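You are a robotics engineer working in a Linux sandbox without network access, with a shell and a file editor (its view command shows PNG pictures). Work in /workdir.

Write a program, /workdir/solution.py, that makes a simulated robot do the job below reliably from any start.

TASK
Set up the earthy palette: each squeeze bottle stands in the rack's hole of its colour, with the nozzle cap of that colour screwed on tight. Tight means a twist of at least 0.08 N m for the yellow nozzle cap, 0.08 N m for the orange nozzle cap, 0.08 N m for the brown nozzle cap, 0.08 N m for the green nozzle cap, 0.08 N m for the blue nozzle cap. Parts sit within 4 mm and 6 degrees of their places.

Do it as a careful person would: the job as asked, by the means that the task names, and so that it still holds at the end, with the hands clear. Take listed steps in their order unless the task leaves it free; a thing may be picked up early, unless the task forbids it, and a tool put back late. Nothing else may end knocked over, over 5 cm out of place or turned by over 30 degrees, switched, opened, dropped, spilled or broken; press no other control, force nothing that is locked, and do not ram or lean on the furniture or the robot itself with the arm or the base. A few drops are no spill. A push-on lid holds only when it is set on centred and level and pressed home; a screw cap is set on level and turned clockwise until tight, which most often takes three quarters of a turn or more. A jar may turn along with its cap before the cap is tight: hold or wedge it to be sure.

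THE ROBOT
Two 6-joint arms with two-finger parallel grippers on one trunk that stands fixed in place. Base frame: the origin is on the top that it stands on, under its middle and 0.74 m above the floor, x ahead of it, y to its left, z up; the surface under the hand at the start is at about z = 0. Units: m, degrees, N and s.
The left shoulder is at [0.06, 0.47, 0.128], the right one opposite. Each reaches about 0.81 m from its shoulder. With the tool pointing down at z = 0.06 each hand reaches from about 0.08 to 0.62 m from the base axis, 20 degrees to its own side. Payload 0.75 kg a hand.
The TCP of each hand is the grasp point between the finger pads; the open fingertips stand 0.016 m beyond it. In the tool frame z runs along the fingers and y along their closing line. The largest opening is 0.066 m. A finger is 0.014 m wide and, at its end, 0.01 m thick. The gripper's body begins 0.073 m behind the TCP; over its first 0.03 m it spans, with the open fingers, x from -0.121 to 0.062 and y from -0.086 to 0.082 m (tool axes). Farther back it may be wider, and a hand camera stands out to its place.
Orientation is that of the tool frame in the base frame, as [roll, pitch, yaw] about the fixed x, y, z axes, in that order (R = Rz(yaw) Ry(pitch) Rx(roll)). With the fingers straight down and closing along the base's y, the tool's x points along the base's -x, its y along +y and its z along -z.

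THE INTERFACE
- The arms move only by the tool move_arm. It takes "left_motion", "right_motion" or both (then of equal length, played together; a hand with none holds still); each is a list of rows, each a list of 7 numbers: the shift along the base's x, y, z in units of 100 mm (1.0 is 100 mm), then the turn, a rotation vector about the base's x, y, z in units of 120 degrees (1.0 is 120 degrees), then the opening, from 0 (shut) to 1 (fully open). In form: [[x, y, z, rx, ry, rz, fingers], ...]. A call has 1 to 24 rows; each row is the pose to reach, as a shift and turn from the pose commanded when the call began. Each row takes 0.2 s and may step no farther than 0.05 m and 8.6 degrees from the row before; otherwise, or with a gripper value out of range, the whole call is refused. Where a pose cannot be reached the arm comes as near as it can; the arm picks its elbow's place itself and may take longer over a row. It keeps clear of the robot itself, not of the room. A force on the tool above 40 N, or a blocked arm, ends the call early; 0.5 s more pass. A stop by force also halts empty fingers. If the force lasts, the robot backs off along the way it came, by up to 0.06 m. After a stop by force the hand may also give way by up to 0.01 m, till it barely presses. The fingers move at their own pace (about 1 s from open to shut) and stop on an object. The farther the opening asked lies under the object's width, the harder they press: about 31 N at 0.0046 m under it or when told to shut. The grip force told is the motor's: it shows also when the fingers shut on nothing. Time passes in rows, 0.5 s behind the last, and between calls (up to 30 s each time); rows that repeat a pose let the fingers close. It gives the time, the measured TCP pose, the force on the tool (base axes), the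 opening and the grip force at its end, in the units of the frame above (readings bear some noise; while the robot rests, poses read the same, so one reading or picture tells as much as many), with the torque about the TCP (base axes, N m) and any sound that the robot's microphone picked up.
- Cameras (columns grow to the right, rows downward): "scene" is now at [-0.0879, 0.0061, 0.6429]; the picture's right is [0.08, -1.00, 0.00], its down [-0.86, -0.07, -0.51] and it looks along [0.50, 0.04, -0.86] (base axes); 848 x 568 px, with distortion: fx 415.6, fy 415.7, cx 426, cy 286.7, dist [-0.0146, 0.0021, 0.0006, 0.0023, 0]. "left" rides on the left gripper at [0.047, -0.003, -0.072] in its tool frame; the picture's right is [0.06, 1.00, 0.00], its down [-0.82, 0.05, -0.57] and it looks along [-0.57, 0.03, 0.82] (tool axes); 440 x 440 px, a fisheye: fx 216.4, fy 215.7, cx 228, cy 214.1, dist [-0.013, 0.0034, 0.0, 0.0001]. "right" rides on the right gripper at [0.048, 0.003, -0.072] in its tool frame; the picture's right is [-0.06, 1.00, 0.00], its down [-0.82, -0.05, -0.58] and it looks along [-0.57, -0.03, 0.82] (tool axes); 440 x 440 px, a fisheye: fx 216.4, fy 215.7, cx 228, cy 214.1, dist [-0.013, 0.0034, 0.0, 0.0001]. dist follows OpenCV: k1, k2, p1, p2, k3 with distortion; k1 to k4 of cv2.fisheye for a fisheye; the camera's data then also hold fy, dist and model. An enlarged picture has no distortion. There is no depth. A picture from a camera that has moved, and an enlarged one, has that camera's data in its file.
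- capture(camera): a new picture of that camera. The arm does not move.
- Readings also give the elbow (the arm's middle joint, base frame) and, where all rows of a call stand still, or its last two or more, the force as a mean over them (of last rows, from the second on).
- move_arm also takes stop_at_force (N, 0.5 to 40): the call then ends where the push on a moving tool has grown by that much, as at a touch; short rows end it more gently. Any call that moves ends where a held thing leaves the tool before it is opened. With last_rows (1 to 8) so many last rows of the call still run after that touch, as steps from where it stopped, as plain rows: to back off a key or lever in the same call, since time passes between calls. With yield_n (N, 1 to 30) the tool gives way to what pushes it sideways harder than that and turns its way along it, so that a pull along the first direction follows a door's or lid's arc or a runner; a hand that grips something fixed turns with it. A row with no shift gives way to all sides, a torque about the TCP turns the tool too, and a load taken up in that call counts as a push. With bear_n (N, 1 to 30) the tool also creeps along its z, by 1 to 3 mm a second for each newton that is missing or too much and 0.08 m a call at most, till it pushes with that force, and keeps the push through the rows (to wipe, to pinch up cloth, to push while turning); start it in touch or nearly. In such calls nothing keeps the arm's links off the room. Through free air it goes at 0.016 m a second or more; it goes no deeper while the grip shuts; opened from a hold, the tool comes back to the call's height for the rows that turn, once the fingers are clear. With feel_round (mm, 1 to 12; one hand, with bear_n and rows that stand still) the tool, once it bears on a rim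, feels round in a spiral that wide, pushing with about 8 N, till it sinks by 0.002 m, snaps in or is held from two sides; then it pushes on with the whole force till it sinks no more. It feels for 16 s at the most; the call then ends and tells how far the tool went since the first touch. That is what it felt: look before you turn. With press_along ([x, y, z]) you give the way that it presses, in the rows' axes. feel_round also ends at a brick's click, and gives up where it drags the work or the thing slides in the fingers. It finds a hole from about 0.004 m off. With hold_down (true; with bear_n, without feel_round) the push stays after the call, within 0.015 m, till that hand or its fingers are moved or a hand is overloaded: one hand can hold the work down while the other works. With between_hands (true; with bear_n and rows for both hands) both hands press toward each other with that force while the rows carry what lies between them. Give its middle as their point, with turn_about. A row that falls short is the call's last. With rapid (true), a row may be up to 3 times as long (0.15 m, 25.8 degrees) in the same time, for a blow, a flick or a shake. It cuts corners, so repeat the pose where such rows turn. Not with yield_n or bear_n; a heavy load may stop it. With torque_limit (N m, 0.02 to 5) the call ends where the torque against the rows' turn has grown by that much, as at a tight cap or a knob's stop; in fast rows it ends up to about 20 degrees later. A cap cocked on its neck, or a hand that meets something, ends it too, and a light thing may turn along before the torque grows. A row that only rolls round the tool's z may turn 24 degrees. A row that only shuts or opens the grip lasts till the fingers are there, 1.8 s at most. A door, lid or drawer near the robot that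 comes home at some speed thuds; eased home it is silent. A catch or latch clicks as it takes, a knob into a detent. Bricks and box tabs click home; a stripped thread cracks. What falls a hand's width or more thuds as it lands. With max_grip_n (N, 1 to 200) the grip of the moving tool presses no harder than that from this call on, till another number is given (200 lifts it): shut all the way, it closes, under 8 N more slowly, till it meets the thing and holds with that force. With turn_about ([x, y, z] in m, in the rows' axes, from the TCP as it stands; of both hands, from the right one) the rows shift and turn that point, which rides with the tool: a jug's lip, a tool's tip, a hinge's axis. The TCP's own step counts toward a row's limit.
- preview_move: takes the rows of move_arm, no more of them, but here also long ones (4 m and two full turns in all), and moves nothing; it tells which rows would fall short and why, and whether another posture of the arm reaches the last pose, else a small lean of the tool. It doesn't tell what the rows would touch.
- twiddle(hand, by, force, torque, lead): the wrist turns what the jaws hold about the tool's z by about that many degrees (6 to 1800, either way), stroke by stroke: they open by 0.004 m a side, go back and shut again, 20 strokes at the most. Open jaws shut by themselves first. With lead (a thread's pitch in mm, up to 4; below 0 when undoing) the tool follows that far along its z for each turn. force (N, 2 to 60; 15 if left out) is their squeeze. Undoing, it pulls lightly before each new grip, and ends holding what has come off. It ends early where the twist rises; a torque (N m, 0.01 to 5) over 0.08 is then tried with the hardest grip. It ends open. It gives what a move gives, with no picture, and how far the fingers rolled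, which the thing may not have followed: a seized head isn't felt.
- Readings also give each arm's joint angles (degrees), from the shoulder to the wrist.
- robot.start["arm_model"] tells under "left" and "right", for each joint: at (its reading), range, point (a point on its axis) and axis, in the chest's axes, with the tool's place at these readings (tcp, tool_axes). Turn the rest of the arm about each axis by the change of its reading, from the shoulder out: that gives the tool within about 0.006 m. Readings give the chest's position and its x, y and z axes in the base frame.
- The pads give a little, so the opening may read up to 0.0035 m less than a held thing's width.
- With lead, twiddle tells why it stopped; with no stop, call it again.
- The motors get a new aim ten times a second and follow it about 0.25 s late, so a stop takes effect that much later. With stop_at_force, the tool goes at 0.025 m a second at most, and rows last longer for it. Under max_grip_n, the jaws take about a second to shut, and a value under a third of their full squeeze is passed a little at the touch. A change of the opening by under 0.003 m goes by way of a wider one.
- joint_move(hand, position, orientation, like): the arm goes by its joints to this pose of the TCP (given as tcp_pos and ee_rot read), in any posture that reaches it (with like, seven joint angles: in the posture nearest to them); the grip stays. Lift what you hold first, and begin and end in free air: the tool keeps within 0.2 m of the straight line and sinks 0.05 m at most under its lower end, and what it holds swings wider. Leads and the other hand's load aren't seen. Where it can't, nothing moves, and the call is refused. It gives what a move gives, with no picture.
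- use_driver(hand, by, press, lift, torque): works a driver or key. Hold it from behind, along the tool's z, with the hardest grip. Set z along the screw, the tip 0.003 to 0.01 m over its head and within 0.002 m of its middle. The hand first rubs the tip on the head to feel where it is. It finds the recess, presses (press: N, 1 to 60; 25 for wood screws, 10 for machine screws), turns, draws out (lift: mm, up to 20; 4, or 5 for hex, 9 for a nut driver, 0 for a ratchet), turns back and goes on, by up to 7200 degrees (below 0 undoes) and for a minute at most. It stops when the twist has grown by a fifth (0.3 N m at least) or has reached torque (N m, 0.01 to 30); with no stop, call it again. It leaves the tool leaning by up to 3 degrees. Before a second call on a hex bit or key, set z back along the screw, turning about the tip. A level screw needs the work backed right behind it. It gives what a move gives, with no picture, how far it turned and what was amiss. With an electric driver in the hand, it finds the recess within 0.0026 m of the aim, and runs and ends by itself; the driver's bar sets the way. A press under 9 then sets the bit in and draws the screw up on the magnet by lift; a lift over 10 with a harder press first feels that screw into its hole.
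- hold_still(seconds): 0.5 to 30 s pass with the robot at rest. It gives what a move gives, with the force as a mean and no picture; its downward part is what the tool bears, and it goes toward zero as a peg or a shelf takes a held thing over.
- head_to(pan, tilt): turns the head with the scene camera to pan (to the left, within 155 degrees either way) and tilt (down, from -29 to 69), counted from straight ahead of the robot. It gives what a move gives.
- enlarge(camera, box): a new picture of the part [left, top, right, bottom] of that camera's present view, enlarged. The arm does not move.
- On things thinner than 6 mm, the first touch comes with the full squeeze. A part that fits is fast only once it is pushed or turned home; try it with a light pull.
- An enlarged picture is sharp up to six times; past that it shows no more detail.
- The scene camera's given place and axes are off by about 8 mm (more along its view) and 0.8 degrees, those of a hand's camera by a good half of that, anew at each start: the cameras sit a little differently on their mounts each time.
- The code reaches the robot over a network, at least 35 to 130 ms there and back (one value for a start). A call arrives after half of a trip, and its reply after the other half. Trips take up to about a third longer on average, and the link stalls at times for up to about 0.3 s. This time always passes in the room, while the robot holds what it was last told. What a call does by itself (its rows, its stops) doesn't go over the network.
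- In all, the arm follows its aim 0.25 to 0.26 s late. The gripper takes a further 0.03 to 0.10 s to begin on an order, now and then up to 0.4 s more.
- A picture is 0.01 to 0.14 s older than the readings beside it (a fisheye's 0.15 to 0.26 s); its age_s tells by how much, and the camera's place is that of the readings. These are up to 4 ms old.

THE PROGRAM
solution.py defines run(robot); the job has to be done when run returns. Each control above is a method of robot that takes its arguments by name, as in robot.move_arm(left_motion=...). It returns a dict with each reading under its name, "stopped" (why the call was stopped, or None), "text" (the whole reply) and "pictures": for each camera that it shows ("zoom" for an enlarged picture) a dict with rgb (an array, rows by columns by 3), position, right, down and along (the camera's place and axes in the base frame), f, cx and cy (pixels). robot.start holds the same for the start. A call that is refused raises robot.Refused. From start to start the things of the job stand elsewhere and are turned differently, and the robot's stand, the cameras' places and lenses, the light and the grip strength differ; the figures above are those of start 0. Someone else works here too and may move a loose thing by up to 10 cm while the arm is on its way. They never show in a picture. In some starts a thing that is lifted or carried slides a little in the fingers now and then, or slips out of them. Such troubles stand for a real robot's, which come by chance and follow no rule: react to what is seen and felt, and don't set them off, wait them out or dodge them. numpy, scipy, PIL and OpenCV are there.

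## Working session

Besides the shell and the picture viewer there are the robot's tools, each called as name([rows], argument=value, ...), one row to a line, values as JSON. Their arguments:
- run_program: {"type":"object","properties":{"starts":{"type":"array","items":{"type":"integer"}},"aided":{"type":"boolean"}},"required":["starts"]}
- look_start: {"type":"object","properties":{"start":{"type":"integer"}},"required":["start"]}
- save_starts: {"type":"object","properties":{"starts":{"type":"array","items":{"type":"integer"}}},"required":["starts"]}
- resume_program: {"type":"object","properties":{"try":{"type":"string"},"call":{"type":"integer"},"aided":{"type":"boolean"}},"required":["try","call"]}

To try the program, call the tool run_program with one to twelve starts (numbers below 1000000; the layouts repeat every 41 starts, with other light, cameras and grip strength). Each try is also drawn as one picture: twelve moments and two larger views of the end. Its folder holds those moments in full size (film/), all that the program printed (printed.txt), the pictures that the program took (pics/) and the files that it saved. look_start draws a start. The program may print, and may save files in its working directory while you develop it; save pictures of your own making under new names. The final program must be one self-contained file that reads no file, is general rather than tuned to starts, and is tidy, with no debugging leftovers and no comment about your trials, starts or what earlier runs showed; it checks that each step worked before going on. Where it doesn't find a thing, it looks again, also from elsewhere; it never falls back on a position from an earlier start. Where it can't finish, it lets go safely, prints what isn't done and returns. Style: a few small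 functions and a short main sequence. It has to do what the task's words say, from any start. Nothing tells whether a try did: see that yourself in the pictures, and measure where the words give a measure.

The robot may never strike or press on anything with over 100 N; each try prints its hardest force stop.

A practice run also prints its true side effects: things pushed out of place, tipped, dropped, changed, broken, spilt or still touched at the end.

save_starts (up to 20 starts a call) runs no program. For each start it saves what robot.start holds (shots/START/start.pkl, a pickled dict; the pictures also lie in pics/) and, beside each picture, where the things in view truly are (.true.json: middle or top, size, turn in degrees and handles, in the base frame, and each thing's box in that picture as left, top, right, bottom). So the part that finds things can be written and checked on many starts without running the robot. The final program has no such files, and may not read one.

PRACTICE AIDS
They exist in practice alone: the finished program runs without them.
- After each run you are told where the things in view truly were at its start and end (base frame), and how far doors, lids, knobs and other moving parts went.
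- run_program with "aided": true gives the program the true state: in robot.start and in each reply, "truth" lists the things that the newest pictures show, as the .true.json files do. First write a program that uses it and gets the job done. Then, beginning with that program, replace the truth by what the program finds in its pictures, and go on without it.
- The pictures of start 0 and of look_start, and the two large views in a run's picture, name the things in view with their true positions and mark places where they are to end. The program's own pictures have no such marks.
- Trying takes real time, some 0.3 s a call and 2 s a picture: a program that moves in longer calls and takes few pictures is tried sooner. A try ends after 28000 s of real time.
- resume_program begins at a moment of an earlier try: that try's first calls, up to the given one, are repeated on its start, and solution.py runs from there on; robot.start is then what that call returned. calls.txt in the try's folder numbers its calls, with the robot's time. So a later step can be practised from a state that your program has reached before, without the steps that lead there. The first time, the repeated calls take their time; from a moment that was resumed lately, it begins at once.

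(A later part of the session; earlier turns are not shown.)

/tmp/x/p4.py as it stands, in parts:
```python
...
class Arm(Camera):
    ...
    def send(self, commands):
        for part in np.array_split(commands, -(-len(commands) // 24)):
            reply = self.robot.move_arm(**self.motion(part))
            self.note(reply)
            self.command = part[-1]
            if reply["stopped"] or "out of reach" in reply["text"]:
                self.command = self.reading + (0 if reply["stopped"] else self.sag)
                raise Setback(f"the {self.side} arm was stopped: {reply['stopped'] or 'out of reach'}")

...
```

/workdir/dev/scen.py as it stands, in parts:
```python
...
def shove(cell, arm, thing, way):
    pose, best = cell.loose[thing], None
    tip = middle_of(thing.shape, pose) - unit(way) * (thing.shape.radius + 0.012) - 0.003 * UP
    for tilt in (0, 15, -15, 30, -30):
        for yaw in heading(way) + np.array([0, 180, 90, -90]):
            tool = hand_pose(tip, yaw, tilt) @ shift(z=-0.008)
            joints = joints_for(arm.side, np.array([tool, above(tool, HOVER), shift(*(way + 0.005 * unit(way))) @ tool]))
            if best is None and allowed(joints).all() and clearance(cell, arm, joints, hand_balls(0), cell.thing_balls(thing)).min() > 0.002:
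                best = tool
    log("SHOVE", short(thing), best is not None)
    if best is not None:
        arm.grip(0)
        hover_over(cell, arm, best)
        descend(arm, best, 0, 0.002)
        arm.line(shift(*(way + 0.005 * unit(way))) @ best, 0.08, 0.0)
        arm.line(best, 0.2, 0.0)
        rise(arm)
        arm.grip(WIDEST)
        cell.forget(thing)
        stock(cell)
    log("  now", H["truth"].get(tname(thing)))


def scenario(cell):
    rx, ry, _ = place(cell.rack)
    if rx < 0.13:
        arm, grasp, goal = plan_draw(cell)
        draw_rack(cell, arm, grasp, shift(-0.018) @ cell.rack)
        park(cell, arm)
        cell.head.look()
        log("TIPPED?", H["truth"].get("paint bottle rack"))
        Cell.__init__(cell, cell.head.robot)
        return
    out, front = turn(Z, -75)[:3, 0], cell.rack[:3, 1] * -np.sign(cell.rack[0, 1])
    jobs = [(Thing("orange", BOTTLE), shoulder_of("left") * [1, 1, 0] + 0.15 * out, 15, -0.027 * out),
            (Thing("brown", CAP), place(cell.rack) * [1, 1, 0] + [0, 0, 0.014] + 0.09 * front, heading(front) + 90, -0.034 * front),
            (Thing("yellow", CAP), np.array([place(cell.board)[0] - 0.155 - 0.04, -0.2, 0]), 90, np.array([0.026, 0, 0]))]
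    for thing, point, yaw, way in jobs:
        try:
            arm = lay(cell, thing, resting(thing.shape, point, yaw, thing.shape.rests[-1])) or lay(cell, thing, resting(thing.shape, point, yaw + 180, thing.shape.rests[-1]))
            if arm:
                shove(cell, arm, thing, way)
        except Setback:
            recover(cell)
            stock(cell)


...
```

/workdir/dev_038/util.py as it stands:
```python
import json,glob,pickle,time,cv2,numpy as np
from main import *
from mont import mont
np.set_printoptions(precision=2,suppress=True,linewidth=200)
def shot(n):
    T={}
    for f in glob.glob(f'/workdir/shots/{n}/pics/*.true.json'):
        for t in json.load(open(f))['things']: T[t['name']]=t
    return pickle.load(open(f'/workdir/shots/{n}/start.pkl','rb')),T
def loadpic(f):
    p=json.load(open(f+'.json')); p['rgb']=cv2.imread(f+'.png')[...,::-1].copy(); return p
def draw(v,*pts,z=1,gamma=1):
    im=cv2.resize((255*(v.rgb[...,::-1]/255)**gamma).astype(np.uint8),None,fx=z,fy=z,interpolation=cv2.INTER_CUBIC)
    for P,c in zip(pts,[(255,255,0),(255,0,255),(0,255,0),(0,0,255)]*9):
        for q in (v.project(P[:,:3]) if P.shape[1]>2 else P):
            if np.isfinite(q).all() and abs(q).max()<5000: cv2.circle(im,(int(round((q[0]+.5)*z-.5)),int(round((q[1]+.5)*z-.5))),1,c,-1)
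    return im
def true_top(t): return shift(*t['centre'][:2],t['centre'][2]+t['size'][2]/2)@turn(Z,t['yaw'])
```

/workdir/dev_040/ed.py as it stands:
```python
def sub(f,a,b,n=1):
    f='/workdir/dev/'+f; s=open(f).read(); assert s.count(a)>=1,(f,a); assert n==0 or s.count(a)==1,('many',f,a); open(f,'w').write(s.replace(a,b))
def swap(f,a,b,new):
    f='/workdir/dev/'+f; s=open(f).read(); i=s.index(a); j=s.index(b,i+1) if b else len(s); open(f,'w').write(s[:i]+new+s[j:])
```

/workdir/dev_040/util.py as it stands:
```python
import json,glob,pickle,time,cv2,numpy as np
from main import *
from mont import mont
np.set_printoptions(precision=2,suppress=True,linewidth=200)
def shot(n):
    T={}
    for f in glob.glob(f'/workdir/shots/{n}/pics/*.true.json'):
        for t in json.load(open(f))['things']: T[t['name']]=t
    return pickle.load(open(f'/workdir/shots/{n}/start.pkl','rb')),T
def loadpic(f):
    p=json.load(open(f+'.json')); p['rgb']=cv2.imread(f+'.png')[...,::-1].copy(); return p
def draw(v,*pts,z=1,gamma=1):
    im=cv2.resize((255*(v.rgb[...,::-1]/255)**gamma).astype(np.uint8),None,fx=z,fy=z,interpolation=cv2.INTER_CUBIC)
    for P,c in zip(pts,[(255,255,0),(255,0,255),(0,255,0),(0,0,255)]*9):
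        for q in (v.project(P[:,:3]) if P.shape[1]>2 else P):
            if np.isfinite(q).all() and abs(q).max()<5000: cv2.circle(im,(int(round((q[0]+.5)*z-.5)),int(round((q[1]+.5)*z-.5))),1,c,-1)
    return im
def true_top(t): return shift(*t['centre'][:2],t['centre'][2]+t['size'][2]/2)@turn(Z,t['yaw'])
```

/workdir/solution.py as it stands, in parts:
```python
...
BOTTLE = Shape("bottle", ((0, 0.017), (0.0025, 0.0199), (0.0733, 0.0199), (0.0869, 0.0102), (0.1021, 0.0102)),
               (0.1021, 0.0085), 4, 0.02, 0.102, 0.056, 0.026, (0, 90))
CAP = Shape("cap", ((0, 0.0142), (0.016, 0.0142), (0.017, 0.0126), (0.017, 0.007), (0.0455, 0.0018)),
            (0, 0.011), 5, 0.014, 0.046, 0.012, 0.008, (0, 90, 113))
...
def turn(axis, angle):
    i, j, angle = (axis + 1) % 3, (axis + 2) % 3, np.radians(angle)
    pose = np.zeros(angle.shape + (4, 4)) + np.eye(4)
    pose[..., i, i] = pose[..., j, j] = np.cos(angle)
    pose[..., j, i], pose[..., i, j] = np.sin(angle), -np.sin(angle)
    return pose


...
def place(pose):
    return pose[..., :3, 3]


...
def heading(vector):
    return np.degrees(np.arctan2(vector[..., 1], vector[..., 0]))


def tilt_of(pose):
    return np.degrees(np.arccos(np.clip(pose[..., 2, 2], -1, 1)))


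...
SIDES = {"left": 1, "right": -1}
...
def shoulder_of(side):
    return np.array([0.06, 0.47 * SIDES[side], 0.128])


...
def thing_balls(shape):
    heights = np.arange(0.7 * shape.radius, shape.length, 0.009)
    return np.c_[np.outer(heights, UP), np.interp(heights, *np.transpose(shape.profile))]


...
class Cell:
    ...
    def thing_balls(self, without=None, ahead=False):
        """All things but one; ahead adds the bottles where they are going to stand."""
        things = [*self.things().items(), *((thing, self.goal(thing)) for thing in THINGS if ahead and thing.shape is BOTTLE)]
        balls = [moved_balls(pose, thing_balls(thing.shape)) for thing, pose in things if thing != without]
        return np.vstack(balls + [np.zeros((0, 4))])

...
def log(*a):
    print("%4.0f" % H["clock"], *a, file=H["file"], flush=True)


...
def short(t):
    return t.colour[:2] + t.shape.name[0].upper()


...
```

```bash
cd /workdir; grep "DRAW\|TIPPED\|STAGED\|sightings\|cal \|  rack\|SETB\|find_rack" runs/052_start571/log.txt | cut -c1-200 | tail -n +14 | head -52; grep -A9 "TIGHTEN yeC" runs/052_start571/log.txt | cut -c1-120; echo; grep "LAY\|SHOVE\|now\|RAKE\|STAGED\|SETB\|MOVE\|SHORT" runs/052_start572/log.txt | cut -c1-230
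```

```text
 134   sightings  0.94:0.3 0.92:1.3 0.91:0.7 0.97:0.8 0.90:0.9 0.86:1.5 0.91:1.6 0.93:1.6 0.87:1.6 0.88:1.6 0.88:1.6 0.73:2.0 0.95:2.0 holes ok True
 134   cal scene [-4.3 -7.   8.5  0.4  0.3 -1.1] [143.4 122.   98.5]
 134   cal left [ 1.8 -0.6  0.3 -5.5 -1.6  1.6  0.1  0.5 -2.2  0.2 -0.2  0.1] [176.5 154.6 132.7]
 134   cal right [  0.    0.1  -0.2  -1.   -0.8  -0.    4.3   0.6 -10.    0.2   0.   -0. ] [166.4 144.5 116.9]
 134   rack [ 5.3 -4.2 -0.  -0.  -0.   0.3] board [ 6.1 -3.9  7. ] leaflet [ -83.3   -3.8 -133. ] table [ -40. -685.  635.  565.]
 134 DRAW tilt 0.0 {'name': 'paint bottle rack', 'centre': [0.106, 0.151, 0.031], 'size': [0.33, 0.082, 0.034], 'yaw': -8.0, 'tilt': 0, 'foot_top_z': [0.014, 0.048]}
 167 DRAWN left [96.  7.  2.] [ 93.8 147.2  48. ] {'name': 'paint bottle rack', 'centre': [0.088, 0.154, 0.03], 'size': [0.33, 0.082, 0.034], 'yaw': -8.0, 'tilt': 4, 'foot_top_z': [0.0, 0.06]}
 171 TIPPED? {'name': 'paint bottle rack', 'centre': [0.088, 0.154, 0.03], 'size': [0.33, 0.082, 0.034], 'yaw': -8.0, 'tilt': 4, 'foot_top_z': [0.0, 0.06]}
 173 STAGED
 174   find_rack 0.95 [ 9.1  2.5 -9.3 -0.7 -4.5  0.8]
 181   find_rack 0.94 [22.8 18.2 -9.2  4.4 -9.4 -2.2]
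 192   find_rack 0.92 [26.3 -5.6  2.5  0.5 -9.5 -0.9]
 208   find_rack 0.93 [ 4.2  1.6 -7.   1.6 -4.9  0.2]
 221   find_rack 0.81 [  6.1  -8.  -10.5   1.   -5.8   1.3]
 227   find_rack 0.86 [ 9.6 -4.5 -4.5  0.  -5.2  0.7]
 233   find_rack 0.93 [ 6.4 -5.6 -4.2  0.6 -4.5  0.7]
 244   find_rack 0.89 [ 7.9 -5.1  1.8 -0.1 -4.5  0.4]
 258   find_rack 0.94 [ -2.   -7.7 -12.5  -0.9  -3.6  -0.1]
 273   find_rack 0.95 [ 6.6 -7.4 -3.5 -0.3 -4.6 -0.2]
 279   find_rack 0.88 [ 2.7 -3.4 -0.6  0.1 -5.  -0.6]
 285   find_rack 0.83 [ 6.6 -6.5 -1.4 -0.8 -4.3 -0.1]
 291   find_rack 0.90 [ 3.1 -5.4 -0.1 -0.4 -4.6  0. ]
 303   find_rack 0.87 [ 4.2 -4.1  0.3 -0.4 -4.6 -0.5]
 311   sightings  0.94:0.3 0.92:1.3 0.91:0.7 0.97:0.8 0.90:0.9 0.86:1.5 0.91:1.6 0.93:1.6 0.87:1.6 0.88:1.6 0.88:1.6 0.73:2.0 0.95:2.0 0.93:0.0 0.93:15.2 0.93:0.0 0.93:0.7 0.94:0.7 0.81:0.9 0.86:1.0 0
 311   cal scene [-6.4 -4.1  9.9  0.1  0.1 -1.1] [143.6 122.1  98.8]
 311   cal left [ 1.8 -0.8  0.2 -5.5 -1.5  1.7  0.5  0.3 -3.1  0.  -0.2  0.1] [177.4 156.  134. ]
 311   cal right [-0.  -0.1 -0.5 -1.  -0.4 -0.1  4.3 -0.4 -8.3  0.  -0.  -0. ] [165.5 143.8 116.6]
 311   rack [ 4.3 -4.6  0.2 -0.4 -4.6 -0.4] board [ 7.6 -3.7  7. ] leaflet [ -78.1   -3.6 -133. ] table [ -35. -685.  640.  565.]
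 311 DRAW tilt 4.6 {'name': 'paint bottle rack', 'centre': [0.088, 0.154, 0.03], 'size': [0.33, 0.082, 0.034], 'yaw': -8.0, 'tilt': 4, 'foot_top_z': [0.0, 0.06]}
 342 DRAWN left [96.  7.  2.] [132.8 149.9  48. ] {'name': 'paint bottle rack', 'centre': [0.124, 0.153, 0.031], 'size': [0.33, 0.082, 0.034], 'yaw': -9.0, 'tilt': 0, 'foot_top_z': [0.014, 0.048]}
 343   find_rack 0.92 [10.4  5.2 -7.2 -0.7 -0.2  1.3]
 353   find_rack 0.95 [ 15.8  22.2 -13.7   5.   -3.3  -1.6]
 365   find_rack 0.97 [15.5 -4.5  6.6 -1.1 -1.   2.9]
 371   find_rack 0.98 [ 4.6 -6.8  1.3  0.2 -1.1  1. ]
 375   find_rack 0.89 [ 6.2 -6.   0.2  0.1 -0.5  1. ]
 383   find_rack 0.90 [ 8.  -4.2  0.4  0.3 -0.2  0.8]
 395   find_rack 0.89 [ 7.9 -4.8  0.4  0.3 -0.2  0.8]
 409   find_rack 0.94 [ -1.4  -7.4 -10.9  -0.8   0.9   0.5]
 425   find_rack 0.97 [ 8.8 -5.7 -2.  -0.2 -0.  -0.3]
 431   find_rack 0.76 [-0.4  0.2  2.2  0.6 -0.8 -0. ]
 443   find_rack 0.89 [ 5.1 -4.5 -0.1 -0.4 -0.1  0.2]
 455   find_rack 0.82 [ 3.7 -4.7 -0.1 -0.6 -0.2 -0. ]
 463   find_rack 0.88 [ 4.5 -6.2 -0.6 -0.6 -0.2 -0. ]
 469   sightings  0.94:0.3 0.92:1.3 0.91:0.7 0.97:0.8 0.90:0.9 0.86:1.5 0.91:1.6 0.93:1.6 0.87:1.6 0.88:1.6 0.88:1.6 0.73:2.0 0.95:2.0 0.93:0.0 0.93:15.2 0.93:0.0 0.93:0.7 0.94:0.7 0.81:0.9 0.86:1.0 0
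 469   cal scene [-4.6 -7.8  8.5  0.3  0.4 -1.2] [143.2 122.   98.5]
 469   cal left [ 1.8 -0.5  0.2 -5.5 -1.5  1.7  0.3  0.6 -3.   0.1 -0.2  0.1] [181.6 159.4 136.9]
 469   cal right [ 0.1 -0.  -0.1 -1.  -0.9  0.1  4.4  0.2 -9.4  0.1  0.   0. ] [166.5 144.2 117.1]
 469   rack [ 4.7 -4.3 -0.  -0.  -0.   0.1] board [ 5.5 -4.   7. ] leaflet [ -83.9   -4.2 -133. ] table [ -40. -685.  635.  565.]
 558 SETBACK the green bottle is no longer there
 794 TIGHTEN yeC rel 311.0
 799    in place yeC 0.69 v098
 808     spin 320 tz 0.07 [-0.6, -2.6, 6.8] [-0.003, 0.182, 0.129] 268.0
 823     spin 320 tz 0.08 [-0.6, 0.2, 6.8] [-0.004, 0.188, 0.125] 218.0
 834     spin 60 tz 0.17 [-5.8, -1.2, 14.5] [-0.001, 0.182, 0.125] 276.0
 835     spin 20 tz 0.19 [-6.8, -2.5, 16.9] [-0.001, 0.18, 0.125] 295.0
 836     spin 20 tz 0.31 [-6.2, -0.9, 15.1] [-0.001, 0.178, 0.125] 311.0
 839 TIGHT yeC rel 311.0
 843 MOVE orC right cost 4.6 [175.   0.  14.] lean 0 tilts [0. 0.] real 810
 852   locate orC [-1.4  0.2  1.8] tilt 0/0 v099

 122 LAY orB inf
 122 LAY orB 8.787900063182741
 175 SHOVE orB False
 175   now {'name': 'orange squeeze bottle', 'centre': [0.103, 0.324, 0.02], 'size': [0.04, 0.04, 0.102], 'yaw': -76.0, 'tilt': 90, 'foot_top_z': [-0.002, 0.042]}
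 175 LAY brC inf
 175 LAY brC inf
 175 LAY yeC inf
 175 LAY yeC inf
 175 STAGED
 175 MOVE yeB left cost 2.0 home lean 0 tilts [0. 0.] real 171
 199 SETBACK the left arm was stopped: stopped in row 7 (left hand): the held thing left the tool; the commanded pose is now the measured one
 206 MOVE yeB left cost 2.0 home lean 0 tilts [0. 0.] real 198
 238 MOVE grB left cost 2.7 home lean 0 tilts [20. 20.] real 230
 275 MOVE brB left cost 2.8 home lean 0 tilts [20. 20.] real 265
 312 MOVE blB left cost 8.8 home lean 0 tilts [50. 50.] real 297
 352 MOVE orB left cost 14.2 [475. 390.  14.] lean 0 tilts [32.1 60. ] real 334
 392 MOVE orB left cost 2.1 home lean 0 tilts [0. 0.] real 368
 425 MOVE blC right cost 2.5 home lean 0 tilts [0. 0.] real 399
 511 MOVE brC left cost 4.8 home lean 0 tilts [0. 0.] real 478
 598 MOVE yeC right cost 4.5 [130.   0.   0.] lean 0 tilts [0. 0.] real 558
 631 MOVE yeC left cost 2.3 home lean 0 tilts [0. 0.] real 589
 757 MOVE orC right cost 4.8 [145.  45.   0.] lean 0 tilts [10. 10.] real 755
 793 MOVE orC left cost 2.3 home lean 0 tilts [0. 0.] real 790
 897 MOVE grC left cost 17.4 [250. -60.  14.] lean 0 tilts [20. 20.] real 896
 930 MOVE grC right cost 14.5 home lean 0 tilts [0. 0.] real 932
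1015 SETBACK the right arm was stopped: stopped in row 3 (right hand): the force on the tool passed its limit at 40 N (the readings are from after the stop); the commanded pose is now the measured one
1020 SHORT ['right hand out of reach, approached as far as the arm can: row 1 (row 1: the arm is stretched; short by 0.009 m and 2.0 degrees)']
1020 SETBACK the right arm was stopped: out of reach
```

```bash
cd /workdir; awk '$1>=925' runs/052_start572/log.txt | cut -c1-170 | grep -v locate; awk '$2>=1005 && $2<1030' runs/052_start572/trace.txt | cut -c1-200; cd dev; python - <<'E'
from fake import *
for n in range(41):
    st,T=shot(n); L=[k[:2]+k.split()[1][0] for k,t in T.items() if t['tilt'] and 'leaflet' not in k]
    if len(L)>1: print(n,L,T['paint bottle rack']['centre'][:2],T['paint bottle rack']['yaw'])
E
```

```text
 930 MOVE grC right cost 14.5 home lean 0 tilts [0. 0.] real 932
 950    hold [ 1.3 -1.7  0.5] tilt 0/0 pinch [-0.6  0.4  6.7] [ -0.    0.1 -57.3] True v075
 955    hold [ 0.9 -0.6  0.3] tilt 9/9 pinch [-2.7 -2.1  8.4] [  0.6  -0.  -57.3] True v076
 955    neck [ 1.1 -0.1 -0.5] tilt 0/0 off hole [-0.5  0.1 -0.5] rack [-2.7  5.4  0.   0.  -0.   0.9]
 962    sink True [0.9 0.3 0.8] true rel [ 0.  0. 66.] tilts 0 0
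 969 TIGHTEN grC rel 28.0
 978    in place grC 0.63 v077
 992     spin 320 tz 0.03 [4.3, 7.9, 17.0] [0.358, -0.015, 0.136] 347.0
1005     spin 320 tz 0.09 [11.9, 18.7, 23.7] [0.357, -0.015, 0.133] 307.0
1015 SETBACK the right arm was stopped: stopped in row 3 (right hand): the force on the tool passed its limit at 40 N (the readings are from after the stop); the commande
1016 RECOVER
1020 SHORT ['right hand out of reach, approached as far as the arm can: row 1 (row 1: the arm is stretched; short by 0.009 m and 2.0 degrees)']
1020 SETBACK the right arm was stopped: out of reach
1020 RECOVER
1030 TIGHTEN grC rel 307.0
1039    in place grC 0.61 v078
1053     spin 320 tz 0.13 [8.6, 15.2, 23.7] [0.357, -0.014, 0.133] 28.0
1067     spin 320 tz 0.15 [9.0, 14.1, 22.8] [0.357, -0.015, 0.133] 28.0
1078     spin 60 tz 0.19 [9.7, 12.4, 27.4] [0.357, -0.015, 0.133] 28.0
1078     spin 20 tz 0.16 [8.6, 12.0, 26.7] [0.357, -0.015, 0.133] 27.0
1079     spin 20 tz 0.16 [-4.8, -6.6, 17.7] [0.357, -0.014, 0.133] 28.0
1084 TIGHT grC rel 27.0
1088    in place blC 0.85 v079
1088    in place orC 0.90 v080
1088    in place grC 0.96 v081
1088    in place brC 0.88 v082
1088    in place yeC 0.77 v083
1088 END real 1088 cpu 172 calls 688
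632 1005.7 r 3 [358.9 -18.  131.2] q [ 56.9  43.5  41.6  -1.   96.8 162.2] F [-12.0, -17.9, -2.6] T [0.32, -0.26, 0.02] w 27.2 
633 1006.7 r 1 [358.8 -17.9 131.6] q [ 56.9  43.5  41.5  -1.   96.8 162.2] F [-9.0, -14.2, -6.4] T [0.32, -0.13, 0.04] w 42.1 
634 1010.2 r 15 [358.7 -18.1 129.9] q [  56.9   43.4   41.9   -1.    96.6 -157.4] F [8.3, 13.8, 4.0] T [-0.33, 0.08, 0.0] w 42.1 
635 1011.2 r 2 [359.6 -17.  130.7] q [  56.9   43.6   41.5   -1.1   96.6 -157.6] F [-16.0, -23.5, -6.6] T [0.14, 0.0, 0.09] w 42.1 
636 1011.9 r 1 [361.6 -17.4 130.4] q [  56.8   43.7   41.4   -1.3   96.4 -157.6] F [-7.5, -12.8, -1.9] T [-0.23, 0.27, 0.05] w 42.1 
637 1012.9 r 1 [362.1 -17.3 130.3] q [  56.7   43.7   41.3   -1.3   96.3 -157.4] F [-5.3, -6.0, 0.9] T [-0.33, 0.09, 0.04] w 27.4 
638 1014.8 r 3 [361.5 -16.7 129.4] q [  56.8   43.3   42.1   -1.2   95.6 -157.4] F [4.5, 6.1, 3.3] T [-0.1, 0.15, -0.01] w 27.3 stopped in row 3 (right hand): the force on the tool passed its limit at
639 1015.8 r 2 [363.1 -15.3 141. ] q [  56.8   44.2   38.2   -1.3   98.3 -157.4] F [-8.8, -12.2, -3.9] T [0.1, 0.14, 0.05] w 27.3 
640 1016.8 r 1 [363.6 -15.5 141.1] q [  56.8   44.3   38.2   -1.5   98.4 -157.4] F [-14.0, -20.3, -7.4] T [0.28, -0.04, 0.03] w 42.4 
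641 1018.7 r 7 [365.8 -12.7 233.8] q [  56.7   43.5   21.6   -1.4  106.7 -157.4] F [-3.5, -6.8, -8.2] T [0.29, -0.07, 0.04] w 42.4 
642 1019.7 r 18 [366.7 -19.4 261.6] q [  56.3   44.7   13.4   -1.6  111.2 -156.1] F [-3.2, -6.8, -0.9] T [0.28, -0.13, 0.07] w 42.4 
643 1024.0 r 18 [ 446.3 -233.4  284.2] q [ 31.7  18.2  54.5  -0.6 102.6 -75.7] F [19.4, 12.4, 13.2] T [-0.27, 0.24, -0.02] w 42.4 
644 1028.1 r 18 [ 377. -424.  263.] q [ 8.8 -7.1 91.4 -0.8 95.9  3. ] F [14.8, 2.2, 7.2] T [0.08, 0.12, 0.06] w 42.4 
3 ['yes', 'ors', 'grs', 'brn'] [0.318, 0.028] 134.0
4 ['brs', 'yen'] [0.278, -0.04] 104.0
6 ['brs', 'grs', 'yen'] [0.331, -0.067] -102.0
8 ['yes', 'yen', 'brn'] [0.295, 0.017] 46.0
13 ['ors', 'brs', 'yen'] [0.302, -0.002] -90.0
14 ['yes', 'bls', 'brn', 'grn', 'bln'] [0.34, 0.142] -75.0
16 ['ors', 'bls'] [0.179, 0.047] 78.0
17 ['grs', 'brn', 'grn'] [0.302, -0.002] -90.0
18 ['ors', 'brs'] [0.268, -0.07] -101.0
19 ['bls', 'bln'] [0.238, 0.176] 2.0
22 ['bls', 'brn'] [0.352, -0.052] -90.0
24 ['brs', 'brn'] [0.339, 0.005] -90.0
31 ['grs', 'yen', 'grn'] [0.341, -0.061] -89.0
32 ['ors', 'brs'] [0.326, -0.021] 92.0
33 ['yes', 'bls'] [0.381, -0.018] -88.0
34 ['bls', 'orn', 'grn'] [0.291, -0.102] 143.0
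38 ['ors', 'grs', 'grn'] [0.106, 0.151] -8.0
```

```bash
cd /workdir; python - <<'E'
import glob,re
for f in sorted(glob.glob('runs/0[345]*/trace.txt')):
    L=open(f).read().split('\n')
    for i,l in enumerate(L):
        if 'stopped in' in l:
            out=[]
            for k in range(i-1,min(i+5,len(L)-1)):
                m=re.match(r'(\d+) (\S+) (\w) (\d+) \[(.*?)\] q \[(.*?)\].* w (\S+)',L[k]); p=m.group(5).split()
                out.append('%s%s z%.0f e%.0f w%.0f'%(m.group(3),m.group(4),float(p[2]),float(m.group(6).split()[2]),float(m.group(7))))
            if f>'runs/038' or 'force' in l: print(f[5:-10],'F' if 'force' in l else 'slip',' | '.join(out))
E
```

```text
031_start1 F l2 z155 e87 w27 | l3 z148 e88 w27 | l6 z199 e78 w27 | l13 z255 e90 w27 | l15 z111 e98 w27 | l3 z110 e98 w27
031_start1 F l4 z109 e98 w27 | l4 z110 e98 w27 | l5 z164 e91 w27 | l16 z264 e89 w27 | l11 z96 e99 w27 | l3 z95 e97 w27
031_start1 F l3 z95 e97 w27 | l3 z96 e97 w27 | l5 z149 e89 w27 | l11 z262 e89 w27 | l9 z114 e103 w27 | l3 z87 e103 w28
031_start1 F l3 z37 e139 w27 | l1 z37 e139 w28
037_start0 F l2 z120 e35 w39 | l2 z102 e38 w39 | l7 z183 e28 w39 | l17 z186 e28 w39 | l7 z203 e28 w39 | l7 z209 e31 w39
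037_start0 F l7 z183 e28 w39 | l17 z186 e28 w39 | l7 z203 e28 w39 | l7 z209 e31 w39 | l17 z284 e89 w39 | l18 z138 e80 w39
037_start0 F l17 z186 e28 w39 | l7 z203 e28 w39 | l7 z209 e31 w39 | l17 z284 e89 w39 | l18 z138 e80 w39 | l2 z138 e80 w39
037_start0 F l7 z203 e28 w39 | l7 z209 e31 w39 | l17 z284 e89 w39 | l18 z138 e80 w39 | l2 z138 e80 w39 | l1 z139 e80 w39
038_start21 slip l1 z24 e126 w39 | l6 z95 e125 w0 | l1 z95 e125 w15 | l6 z169 e120 w15 | l15 z211 e104 w15 | l14 z273 e89 w15
038_start24 F r1 z128 e63 w27 | r3 z126 e64 w27 | r2 z130 e63 w27 | r1 z131 e63 w42 | r6 z211 e46 w42 | r18 z265 e65 w42
038_start44 slip l5 z92 e134 w40 | l18 z94 e131 w0 | l1 z94 e131 w15 | l6 z166 e123 w15 | l16 z270 e89 w15 | l19 z83 e126 w64
038_start99 F l2 z32 e135 w48 | l2 z33 e135 w50 | l6 z89 e126 w51 | l18 z261 e90 w51 | l21 z94 e136 w51 | l5 z82 e131 w51
039_start47 slip l1 z78 e115 w39 | l6 z148 e107 w0 | l1 z149 e107 w15 | l6 z226 e95 w15 | l12 z277 e89 w15 | l14 z140 e107 w64
039_start70 slip l1 z84 e123 w39 | l6 z155 e115 w0 | l1 z155 e115 w15 | l6 z232 e103 w15 | l18 z274 e88 w15 | l10 z139 e83 w64
040_start49 slip l1 z62 e83 w39 | l6 z131 e75 w0 | l1 z131 e75 w15 | l6 z209 e61 w15 | l8 z280 e88 w15 | l8 z120 e75 w64
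040_start50 slip l1 z27 e125 w39 | l6 z98 e120 w0 | l1 z99 e120 w15 | l6 z174 e111 w15 | l15 z222 e100 w15 | l14 z274 e89 w15
040_start50 slip r6 z152 e65 w18 | r9 z159 e65 w0 | r1 z158 e65 w15 | r6 z234 e48 w15 | r15 z279 e89 w15 | r18 z92 e82 w64
041_start54 slip l1 z79 e114 w39 | l6 z151 e106 w0 | l1 z151 e106 w15 | l6 z228 e94 w15 | l5 z274 e89 w15 | l8 z139 e106 w64
041_start54 slip l6 z93 e124 w18 | l16 z99 e124 w0 | l1 z98 e124 w15 | l6 z168 e118 w15 | l15 z213 e104 w15 | l14 z266 e90 w15
041_start61 F r2 z81 e143 w38 | r5 z28 e148 w39 | r6 z100 e140 w38 | r9 z264 e89 w38 | r8 z96 e136 w38 | r2 z81 e138 w38
041_start61 F r2 z81 e138 w38 | r5 z30 e142 w38 | r6 z98 e136 w38 | r8 z262 e90 w38 | r11 z94 e139 w38 | r2 z79 e140 w38
042_start93 slip l1 z74 e115 w39 | l6 z142 e108 w0 | l1 z142 e108 w15 | l6 z215 e96 w15 | l10 z270 e90 w15 | l12 z137 e107 w64
043_start137 F l1 z126 e40 w27 | l3 z125 e41 w27 | l2 z136 e36 w27 | l1 z134 e37 w42 | l8 z225 e19 w42 | l21 z236 e17 w42
045_start411 slip l1 z66 e113 w39 | l6 z134 e106 w0 | l1 z134 e106 w0 | l1 z134 e106 w15 | l6 z210 e95 w15 | l20 z276 e89 w15
045_start411 F l15 z143 e35 w38 | l4 z144 e39 w38 | l8 z233 e24 w38 | l19 z291 e86 w38 | l23 z132 e95 w38 | l3 z137 e95 w38
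047_start508 slip r1 z74 e71 w39 | r7 z147 e62 w0 | r1 z147 e62 w0 | r1 z147 e62 w15 | r6 z230 e44 w15 | r13 z280 e88 w15
047_start508 slip l6 z116 e102 w0 | l1 z116 e102 w0 | l1 z116 e102 w0 | l1 z116 e102 w15 | l6 z192 e94 w15 | l13 z275 e88 w15
047_start508 slip l6 z147 e96 w0 | l1 z147 e95 w0 | l1 z147 e96 w0 | l1 z147 e95 w15 | l6 z225 e84 w15 | l8 z276 e89 w15
050_start39 slip l6 z87 e141 w39 | l13 z104 e130 w0 | l1 z104 e130 w0 | l1 z103 e130 w15 | l5 z170 e118 w15 | l10 z270 e90 w15
051_start531 slip l1 z80 e106 w39 | l6 z150 e98 w0 | l1 z150 e98 w0 | l1 z150 e98 w15 | l6 z225 e87 w15 | l4 z279 e89 w15
051_start531 slip l6 z96 e139 w0 | l1 z96 e139 w0 | l1 z96 e139 w0 | l1 z96 e139 w15 | l6 z166 e127 w15 | l14 z269 e90 w15
052_start572 slip l6 z149 e98 w39 | l10 z198 e85 w0 | l1 z198 e85 w0 | l1 z200 e85 w15 | l6 z284 e70 w15 | l6 z291 e88 w15
052_start572 F r1 z130 e41 w27 | r3 z129 e42 w27 | r2 z141 e38 w27 | r1 z141 e38 w42 | r7 z234 e22 w42 | r18 z262 e13 w42
```

```bash
cd /workdir/dev; python - <<'E'
from ed import *
sub('p4.py','self.command = self.reading + (0 if reply["stopped"] else self.sag)','self.command = self.reading + self.sag')
sub('scen.py','for tilt in (0, 15, -15, 30, -30):','for tilt in (0, 15, -15, 30, -30, 45, -45):')
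sub('scen.py','cell.thing_balls(thing)).min() > 0.002','cell.thing_balls(thing)).min() > -0.002')
swap('scen.py','    out, front = ','        try:','''    front, along = cell.rack[:3, 1] * -np.sign(cell.rack[0, 1]), cell.rack[:3, 0]
    foot = place(cell.rack) * [1, 1, 0] + [0, 0, 0.014]
    lists = {BOTTLE: ["base", "rack1"], CAP: ["rack", "edge", "base"] if rx < 0.32 else ["base", "rack", "edge"]}
    for thing in [t for t, p in cell.loose.items() if tilt_of(p) > 20]:
        kind, r = lists[thing.shape].pop(0), thing.shape.radius
        side = "left" if place(cell.loose[thing])[1] > 0 else "right"
        out = turn(Z, -80 * SIDES[side])[:3, 0]
        point, yaw, way = {"base": (shoulder_of(side) * [1, 1, 0] + 0.155 * out, heading(out) + 90, -(0.05 - r + 0.002) * out),
                           "rack": (foot + 0.09 * front + 0.05 * along, heading(front) + 90, -(0.049 - r) * front),
                           "rack1": (foot + 0.09 * front - 0.09 * along, heading(front) + 90, -(0.049 - r) * front),
                           "edge": (np.array([place(cell.board)[0] - 0.155 - 0.04, 0.17 * SIDES[side], 0]), 90, np.array([0.026, 0, 0]))}[kind]
        log("STAGE", short(thing), kind)
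''')
E
python build.py dev; cat scen.py >> ../solution.py
```

```text
(no output)
```

run_program(starts=[547,550,564], aided=true)

```text
start 547: the program ran to its end; ended at 1807 s after 742 calls; force stops 4, the hardest at 49 N; side effects: none; picture: runs/053_start547/film.png
truly, at the start (base frame, m): paint bottle rack middle [0.34, 0.142, 0.031], turned -75.0 degrees; yellow squeeze bottle middle [0.398, 0.485, 0.02], turned 179.0 degrees; orange squeeze bottle middle [0.315, 0.364, 0.065], turned -173.0 degrees; brown squeeze bottle middle [0.465, 0.192, 0.065], turned -67.0 degrees; green squeeze bottle middle [0.172, 0.196, 0.051], turned -172.0 degrees; blue squeeze bottle middle [0.27, 0.496, 0.02], turned 1.0 degrees; yellow nozzle cap middle [0.425, -0.067, 0.037], turned 92.0 degrees; orange nozzle cap middle [0.218, -0.06, 0.037], turned -68.0 degrees; brown nozzle cap middle [0.348, -0.382, 0.011], turned 74.0 degrees; green nozzle cap middle [0.412, -0.372, 0.011], turned -164.0 degrees; blue nozzle cap middle [0.311, -0.371, 0.014], turned -1.0 degrees; bottle work board middle [0.359, 0.048, 0.007], turned -90.0 degrees; palette leaflet middle [0.627, 0.048, 0.133], turned -90.0 degrees
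truly, at the end (base frame, m): paint bottle rack middle [0.353, 0.15, 0.031], turned -74.0 degrees; yellow squeeze bottle middle [0.069, 0.349, 0.02], turned -81.0 degrees; orange squeeze bottle middle [0.343, 0.214, 0.073], turned 152.0 degrees; brown squeeze bottle middle [0.36, 0.151, 0.073], turned -99.0 degrees; green squeeze bottle middle [0.376, 0.091, 0.073], turned 180.0 degrees; blue squeeze bottle middle [0.395, 0.029, 0.073], turned 90.0 degrees; yellow nozzle cap middle [0.425, -0.067, 0.037], turned 92.0 degrees; orange nozzle cap middle [0.343, 0.214, 0.133], turned -48.0 degrees; brown nozzle cap middle [0.36, 0.151, 0.133], turned 46.0 degrees; green nozzle cap middle [0.376, 0.091, 0.133], turned -145.0 degrees; blue nozzle cap middle [0.395, 0.029, 0.133], turned 54.0 degrees; bottle work board middle [0.359, 0.048, 0.007], turned -90.0 degrees
Setback: something is in the way of the left hand
Setback: something is in the way of the right hand
Setback: the left arm was stopped: stopped in row 3 (left hand): the force on the tool passed its limit at 49 N (the readings are from after the stop); the commanded pose is now the measured one
Setback: something is in the way of the left hand
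Setback: the left arm was stopped: out of reach
Setback: the left arm was stopped: out of reach
Setback: the left arm was stopped: stopped in row 4 (left hand): the force on the tool passed its limit at 40 N (the readings are from after the stop) (hand on the robot's body); the commanded pose is now the measured one
Setback: the left arm was stopped: out of reach
Setback: the left arm was stopped: stopped in row 3 (left hand): the force on the tool passed its limit at 46 N (the readings are from after the stop); the commanded pose is now the measured one
CRASH KeyboardInterrupt: too many setbacks

start 550: the program ran to its end; ended at 1370 s after 728 calls; force stops 0; side effects: none; picture: runs/053_start550/film.png
truly, at the start (base frame, m): paint bottle rack middle [0.302, -0.002, 0.031], turned -90.0 degrees; yellow squeeze bottle middle [0.178, 0.297, 0.065], turned 43.0 degrees; orange squeeze bottle middle [0.114, 0.16, 0.051], turned 42.0 degrees; brown squeeze bottle middle [0.434, 0.392, 0.051], turned 166.0 degrees; green squeeze bottle middle [0.198, 0.443, 0.02], turned -22.0 degrees; blue squeeze bottle middle [0.414, -0.019, 0.065], turned -99.0 degrees; yellow nozzle cap middle [0.188, -0.185, 0.037], turned 74.0 degrees; orange nozzle cap middle [0.375, -0.091, 0.037], turned 114.0 degrees; brown nozzle cap middle [0.105, -0.063, 0.011], turned 102.0 degrees; green nozzle cap middle [0.515, -0.353, 0.011], turned -69.0 degrees; blue nozzle cap middle [0.414, -0.336, 0.037], turned 102.0 degrees; bottle work board middle [0.309, -0.002, 0.007], turned -90.0 degrees; palette leaflet middle [0.582, 0.006, 0.133], turned -90.0 degrees
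truly, at the end (base frame, m): paint bottle rack middle [0.302, -0.002, 0.031], turned -90.0 degrees; yellow squeeze bottle middle [0.31, 0.127, 0.073], turned 4.0 degrees; orange squeeze bottle middle [0.31, 0.063, 0.073], turned 49.0 degrees; brown squeeze bottle middle [0.31, -0.001, 0.073], turned 119.0 degrees; green squeeze bottle middle [0.31, -0.065, 0.073], turned -76.0 degrees; blue squeeze bottle middle [0.31, -0.129, 0.073], turned -99.0 degrees; yellow nozzle cap middle [0.31, 0.127, 0.133], turned 18.0 degrees; orange nozzle cap middle [0.31, 0.063, 0.133], turned 59.0 degrees; brown nozzle cap middle [0.31, -0.001, 0.133], turned -80.0 degrees; green nozzle cap middle [0.31, -0.065, 0.133], turned 16.0 degrees; blue nozzle cap middle [0.31, -0.129, 0.133], turned 115.0 degrees
Done.

start 564: the program ran to its end; ended at 1748 s after 836 calls; force stops 0; side effects: none; picture: runs/053_start564/film.png
truly, at the start (base frame, m): paint bottle rack middle [0.341, -0.061, 0.031], turned -89.0 degrees; yellow squeeze bottle middle [0.466, 0.144, 0.065], turned -23.0 degrees; orange squeeze bottle middle [0.237, -0.029, 0.065], turned 9.0 degrees; brown squeeze bottle middle [0.223, 0.255, 0.065], turned 62.0 degrees; green squeeze bottle middle [0.354, 0.39, 0.02], turned -180.0 degrees; blue squeeze bottle middle [0.205, 0.095, 0.065], turned -125.0 degrees; yellow nozzle cap middle [0.144, -0.228, 0.014], turned -92.0 degrees; orange nozzle cap middle [0.31, -0.297, 0.037], turned 113.0 degrees; brown nozzle cap middle [0.428, 0.014, 0.037], turned 57.0 degrees; green nozzle cap middle [0.151, -0.3, 0.011], turned 149.0 degrees; blue nozzle cap middle [0.381, -0.334, 0.037], turned 38.0 degrees; bottle work board middle [0.348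, -0.061, 0.007], turned -89.0 degrees; palette leaflet middle [0.633, -0.051, 0.133], turned -90.0 degrees
truly, at the end (base frame, m): paint bottle rack middle [0.344, -0.057, 0.031], turned -89.0 degrees; yellow squeeze bottle middle [0.347, 0.072, 0.073], turned -123.0 degrees; orange squeeze bottle middle [0.348, 0.008, 0.073], turned -142.0 degrees; brown squeeze bottle middle [0.35, -0.056, 0.073], turned 68.0 degrees; green squeeze bottle middle [0.352, -0.12, 0.073], turned 32.0 degrees; blue squeeze bottle middle [0.353, -0.186, 0.073], turned -61.0 degrees; yellow nozzle cap middle [0.347, 0.072, 0.133], turned 92.0 degrees; orange nozzle cap middle [0.348, 0.008, 0.133], turned 36.0 degrees; brown nozzle cap middle [0.35, -0.056, 0.133], turned -16.0 degrees; green nozzle cap middle [0.352, -0.12, 0.133], turned 108.0 degrees; blue nozzle cap middle [0.353, -0.186, 0.133], turned 131.0 degrees; folded yellow t-shirt middle [0.209, 0.739, 0.031], turned -89.0 degrees
Setback: something is in the way of the left hand
Setback: something is in the way of the right hand
Done.
```

```bash
cd /workdir; for s in 547 550 564; do echo == $s; grep "STAGE\|LAY\|SHOVE\|now\|RAKE\|SETB\|MOVE\|SHORT\|END" runs/053_start$s/log.txt | sed "s/{'name': '\([a-z]*\) [a-z ]*', 'centre'/\1/; s/'size[^]]*], //; s/'foot.*//" | cut -c1-170 | grep -v "cost [1-5]\.. home"; done
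```

```text
== 547
 117 STAGE yeB base
 117 LAY yeB 5.352840753096668
 161 SHOVE yeB True
 182   now yellow: [0.083, 0.355, 0.02], 'yaw': -80.0, 'tilt': 90, 
 182 STAGE blB rack1
 182 LAY blB 8.406794273076905
 218 SHOVE blB True
 238   now blue: [0.259, 0.216, 0.034], 'yaw': -166.0, 'tilt': 90, 
 238 STAGE brC base
 238 LAY brC inf
 238 LAY brC inf
 238 STAGE grC rack
 238 LAY grC 5.07405751574045
 271 SHOVE grC True
 298   now green: [0.295, 0.085, 0.025], 'yaw': -129.0, 'tilt': 113, 
 298 STAGE blC edge
 298 LAY blC 15.838473352889288
 310 SETBACK something is in the way of the right hand
 318 STAGED
 527 MOVE brC right cost 17.1 [ 286.2 -150.    33.4] lean 113 tilts [17.1 13. ] real 652
 589 MOVE brC right cost 10.3 [235.  45.  14.] lean 0 tilts [43. 50.] real 783
 770 MOVE grC left cost 25.6 [250.  135.   33.4] lean 113 tilts [22.5  3. ] real 1143
 809 SETBACK something is in the way of the left hand
 817 MOVE grC right cost 24.2 [ 286.2 -135.    33.4] lean 113 tilts [22.5  3. ] real 1283
 864 SETBACK something is in the way of the right hand
 872 RAKE yeB left way -90 tilt 15 [ 0.  4. 20.] yellow: [0.083, 0.355, 0.02], 'yaw': -80.0, 'tilt': 90, 
 913 SETBACK the left arm was stopped: stopped in row 3 (left hand): the force on the tool passed its limit at 49 N (the readings are from after the stop); the commanded 
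 921 RAKE blB left way -150 tilt 15 [15.6  9.  14. ] blue: [0.26, 0.216, 0.034], 'yaw': -166.0, 'tilt': 90, 
 968 RAKED blue: [0.228, 0.191, 0.034], 'yaw': -143.0, 'tilt': 90, 
 971 MOVE blB left cost 14.4 [385. 360.  14.] lean 0 tilts [32. 60.] real 1650
1063 RAKE grC left way -150 tilt 45 [17.   9.8  0. ] green: [0.295, 0.085, 0.025], 'yaw': -129.0, 'tilt': 113, 
1107 SETBACK something is in the way of the left hand
1115 MOVE blC right cost 20.6 [235.  45.  14.] lean 0 tilts [30.7 50. ] real 1978
1181 MOVE blC left cost 14.5 home lean 0 tilts [0. 0.] real 2091
1297 MOVE grC right cost 24.1 [ 286.2 -135.    33.4] lean 113 tilts [22.5  3. ] real 2250
1372 MOVE grC right cost 10.6 [250. 120.  14.] lean 0 tilts [43. 50.] real 2353
1559 RAKE yeB left way -120 tilt 15 [ 2.   3.5 20. ] yellow: [0.074, 0.355, 0.02], 'yaw': -79.0, 'tilt': 90, 
1600 SHORT ["left hand out of reach, approached as far as the arm can: row 1 (row 1: the arm would meet the robot's body; short by 0.007 m and 0.0 degrees)"]
1600 SETBACK the left arm was stopped: out of reach
1609 RAKE yeB left way -60 tilt 30 [-5.   8.7 20. ] yellow: [0.074, 0.355, 0.02], 'yaw': -79.0, 'tilt': 90, 
1654 SHORT ["left hand out of reach, approached as far as the arm can: row 1 (row 1: the arm would meet the robot's body; short by 0.008 m and 1.0 degrees)"]
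1654 SETBACK the left arm was stopped: out of reach
1661 SETBACK the left arm was stopped: stopped in row 4 (left hand): the force on the tool passed its limit at 40 N (the readings are from after the stop) (hand on the ro
1669 RAKE yeB left way -90 tilt 15 [ 0.  4. 20.] yellow: [0.074, 0.355, 0.02], 'yaw': -79.0, 'tilt': 90, 
1708 SHORT ["left hand out of reach, approached as far as the arm can: row 2 (row 2: the arm would meet the robot's body; short by 0.007 m and 0.0 degrees)"]
1708 SETBACK the left arm was stopped: out of reach
1717 RAKE yeB left way -90 tilt 15 [ 0.  4. 20.] yellow: [0.074, 0.355, 0.02], 'yaw': -79.0, 'tilt': 90, 
1758 SETBACK the left arm was stopped: stopped in row 3 (left hand): the force on the tool passed its limit at 46 N (the readings are from after the stop); the commanded 
1766 RAKE yeB left way -90 tilt 15 [ 0.  4. 20.] yellow: [0.068, 0.353, 0.02], 'yaw': -80.0, 'tilt': 90, 
1807 SETBACK the left arm was stopped: stopped in row 3 (left hand): the force on the tool passed its limit at 46 N (the readings are from after the stop); the commanded 
1807 END real 2918 cpu 1698 calls 742
== 550
 130 STAGE grB base
 130 LAY grB inf
 130 LAY grB 9.72715899068602
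 189 SHOVE grB False
 189   now green: [0.083, 0.318, 0.02], 'yaw': 101.0, 'tilt': 90, 
 189 STAGE brC rack
 189 LAY brC 3.6934666794297906
 222 SHOVE brC True
 244   now brown: [0.247, -0.051, 0.025], 'yaw': -150.0, 'tilt': 113, 
 244 STAGE grC edge
 244 LAY grC 3.1604730985102822
 277 SHOVE grC True
 298   now green: [0.14, -0.172, 0.011], 'yaw': 10.0, 'tilt': 113, 
 298 STAGED
 444 MOVE grB left cost 13.0 [205.  30.  14.] lean 0 tilts [32.1 60. ] real 417
 623 MOVE yeC right cost 4.7 [190. -30.  14.] lean 0 tilts [0. 0.] real 559
 751 MOVE orC right cost 6.8 [205.  30.  14.] lean 0 tilts [30. 30.] real 659
 892 MOVE grC right cost 21.8 [ 241.2 -225.    33.4] lean 113 tilts [22.5  3. ] real 805
 959 MOVE grC right cost 10.4 [ 415. -345.   14.] lean 0 tilts [43. 50.] real 869
1101 RAKE brC right way 180 tilt 15 [ 2.8  0.  11.9] brown: [0.247, -0.051, 0.025], 'yaw': -150.0, 'tilt': 113, 
1152 RAKED brown: [0.235, -0.054, 0.025], 'yaw': -162.0, 'tilt': 113, 
1158 MOVE brC left cost 32.3 [238.3 235.6  33.4] lean 113 tilts [20.2 17. ] real 1139
1225 MOVE brC left cost 23.9 [205.   0.  14.] lean 0 tilts [43. 50.] real 1193
1268 MOVE brC left cost 14.6 home lean 0 tilts [0. 0.] real 1245
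1368 END real 1352 cpu 337 calls 728
== 564
 125 STAGE grB base
 125 LAY grB 5.400304329858445
 175 SHOVE grB True
 197   now green: [0.086, 0.348, 0.02], 'yaw': -79.0, 'tilt': 90, 
 197 STAGE yeC base
 197 LAY yeC 9.022859944737958
 238 SHOVE yeC True
 260   now yellow: [0.081, -0.345, 0.011], 'yaw': 41.0, 'tilt': 113, 
 260 STAGE grC rack
 260 LAY grC 7.027798598383395
 304 SHOVE grC True
 327   now green: [0.284, -0.107, 0.025], 'yaw': -26.0, 'tilt': 113, 
 327 STAGED
 327 MOVE brC left cost 6.8 [130. -60.   0.] lean 0 tilts [20. 20.] real 299
 486 MOVE brB left cost 7.9 home lean 0 tilts [20. 20.] real 433
 803 MOVE orC right cost 16.8 [130.   0.   0.] lean 0 tilts [0. 0.] real 764
 865 MOVE orC left cost 14.6 home lean 0 tilts [0. 0.] real 870
 947 SETBACK something is in the way of the left hand
1020 MOVE yeC right cost 23.2 [256.2   0.   33.4] lean 113 tilts [44.3 43. ] real 1055
1085 MOVE yeC left cost 10.6 [445. 240.  14.] lean 0 tilts [53. 40.] real 1152
1270 RAKE grB left way -90 tilt 15 [ 0.  4. 20.] green: [0.086, 0.348, 0.02], 'yaw': -79.0, 'tilt': 90, 
1317 RAKED green: [0.085, 0.345, 0.02], 'yaw': -79.0, 'tilt': 90, 
1321 RAKE grC right way 180 tilt 15 [12.6  0.   9.8] green: [0.284, -0.107, 0.025], 'yaw': -26.0, 'tilt': 113, 
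1375 RAKED green: [0.268, -0.109, 0.025], 'yaw': -144.0, 'tilt': 113, 
1379 RAKE grB left way -90 tilt 15 [-0.  4. 20.] green: [0.085, 0.345, 0.02], 'yaw': -79.0, 'tilt': 90, 
1425 RAKED green: [0.082, 0.323, 0.02], 'yaw': 100.0, 'tilt': 90, 
1429 MOVE grB left cost 23.0 [ 115. -135.    0.] lean 0 tilts [38.5 60. ] real 1589
1471 MOVE grB right cost 8.3 home lean 0 tilts [50. 50.] real 1631
1516 MOVE grC right cost 15.6 [ 460.  -323.8   33.4] lean 113 tilts [22.7  7. ] real 1695
1550 SETBACK something is in the way of the right hand
1558 MOVE grC right cost 20.7 [ 460.  -323.8   33.4] lean 113 tilts [11.4  3. ] real 1738
1609 MOVE grC right cost 10.3 [235. -60.  14.] lean 0 tilts [43. 50.] real 1781
1745 END real 1915 cpu 639 calls 836
```

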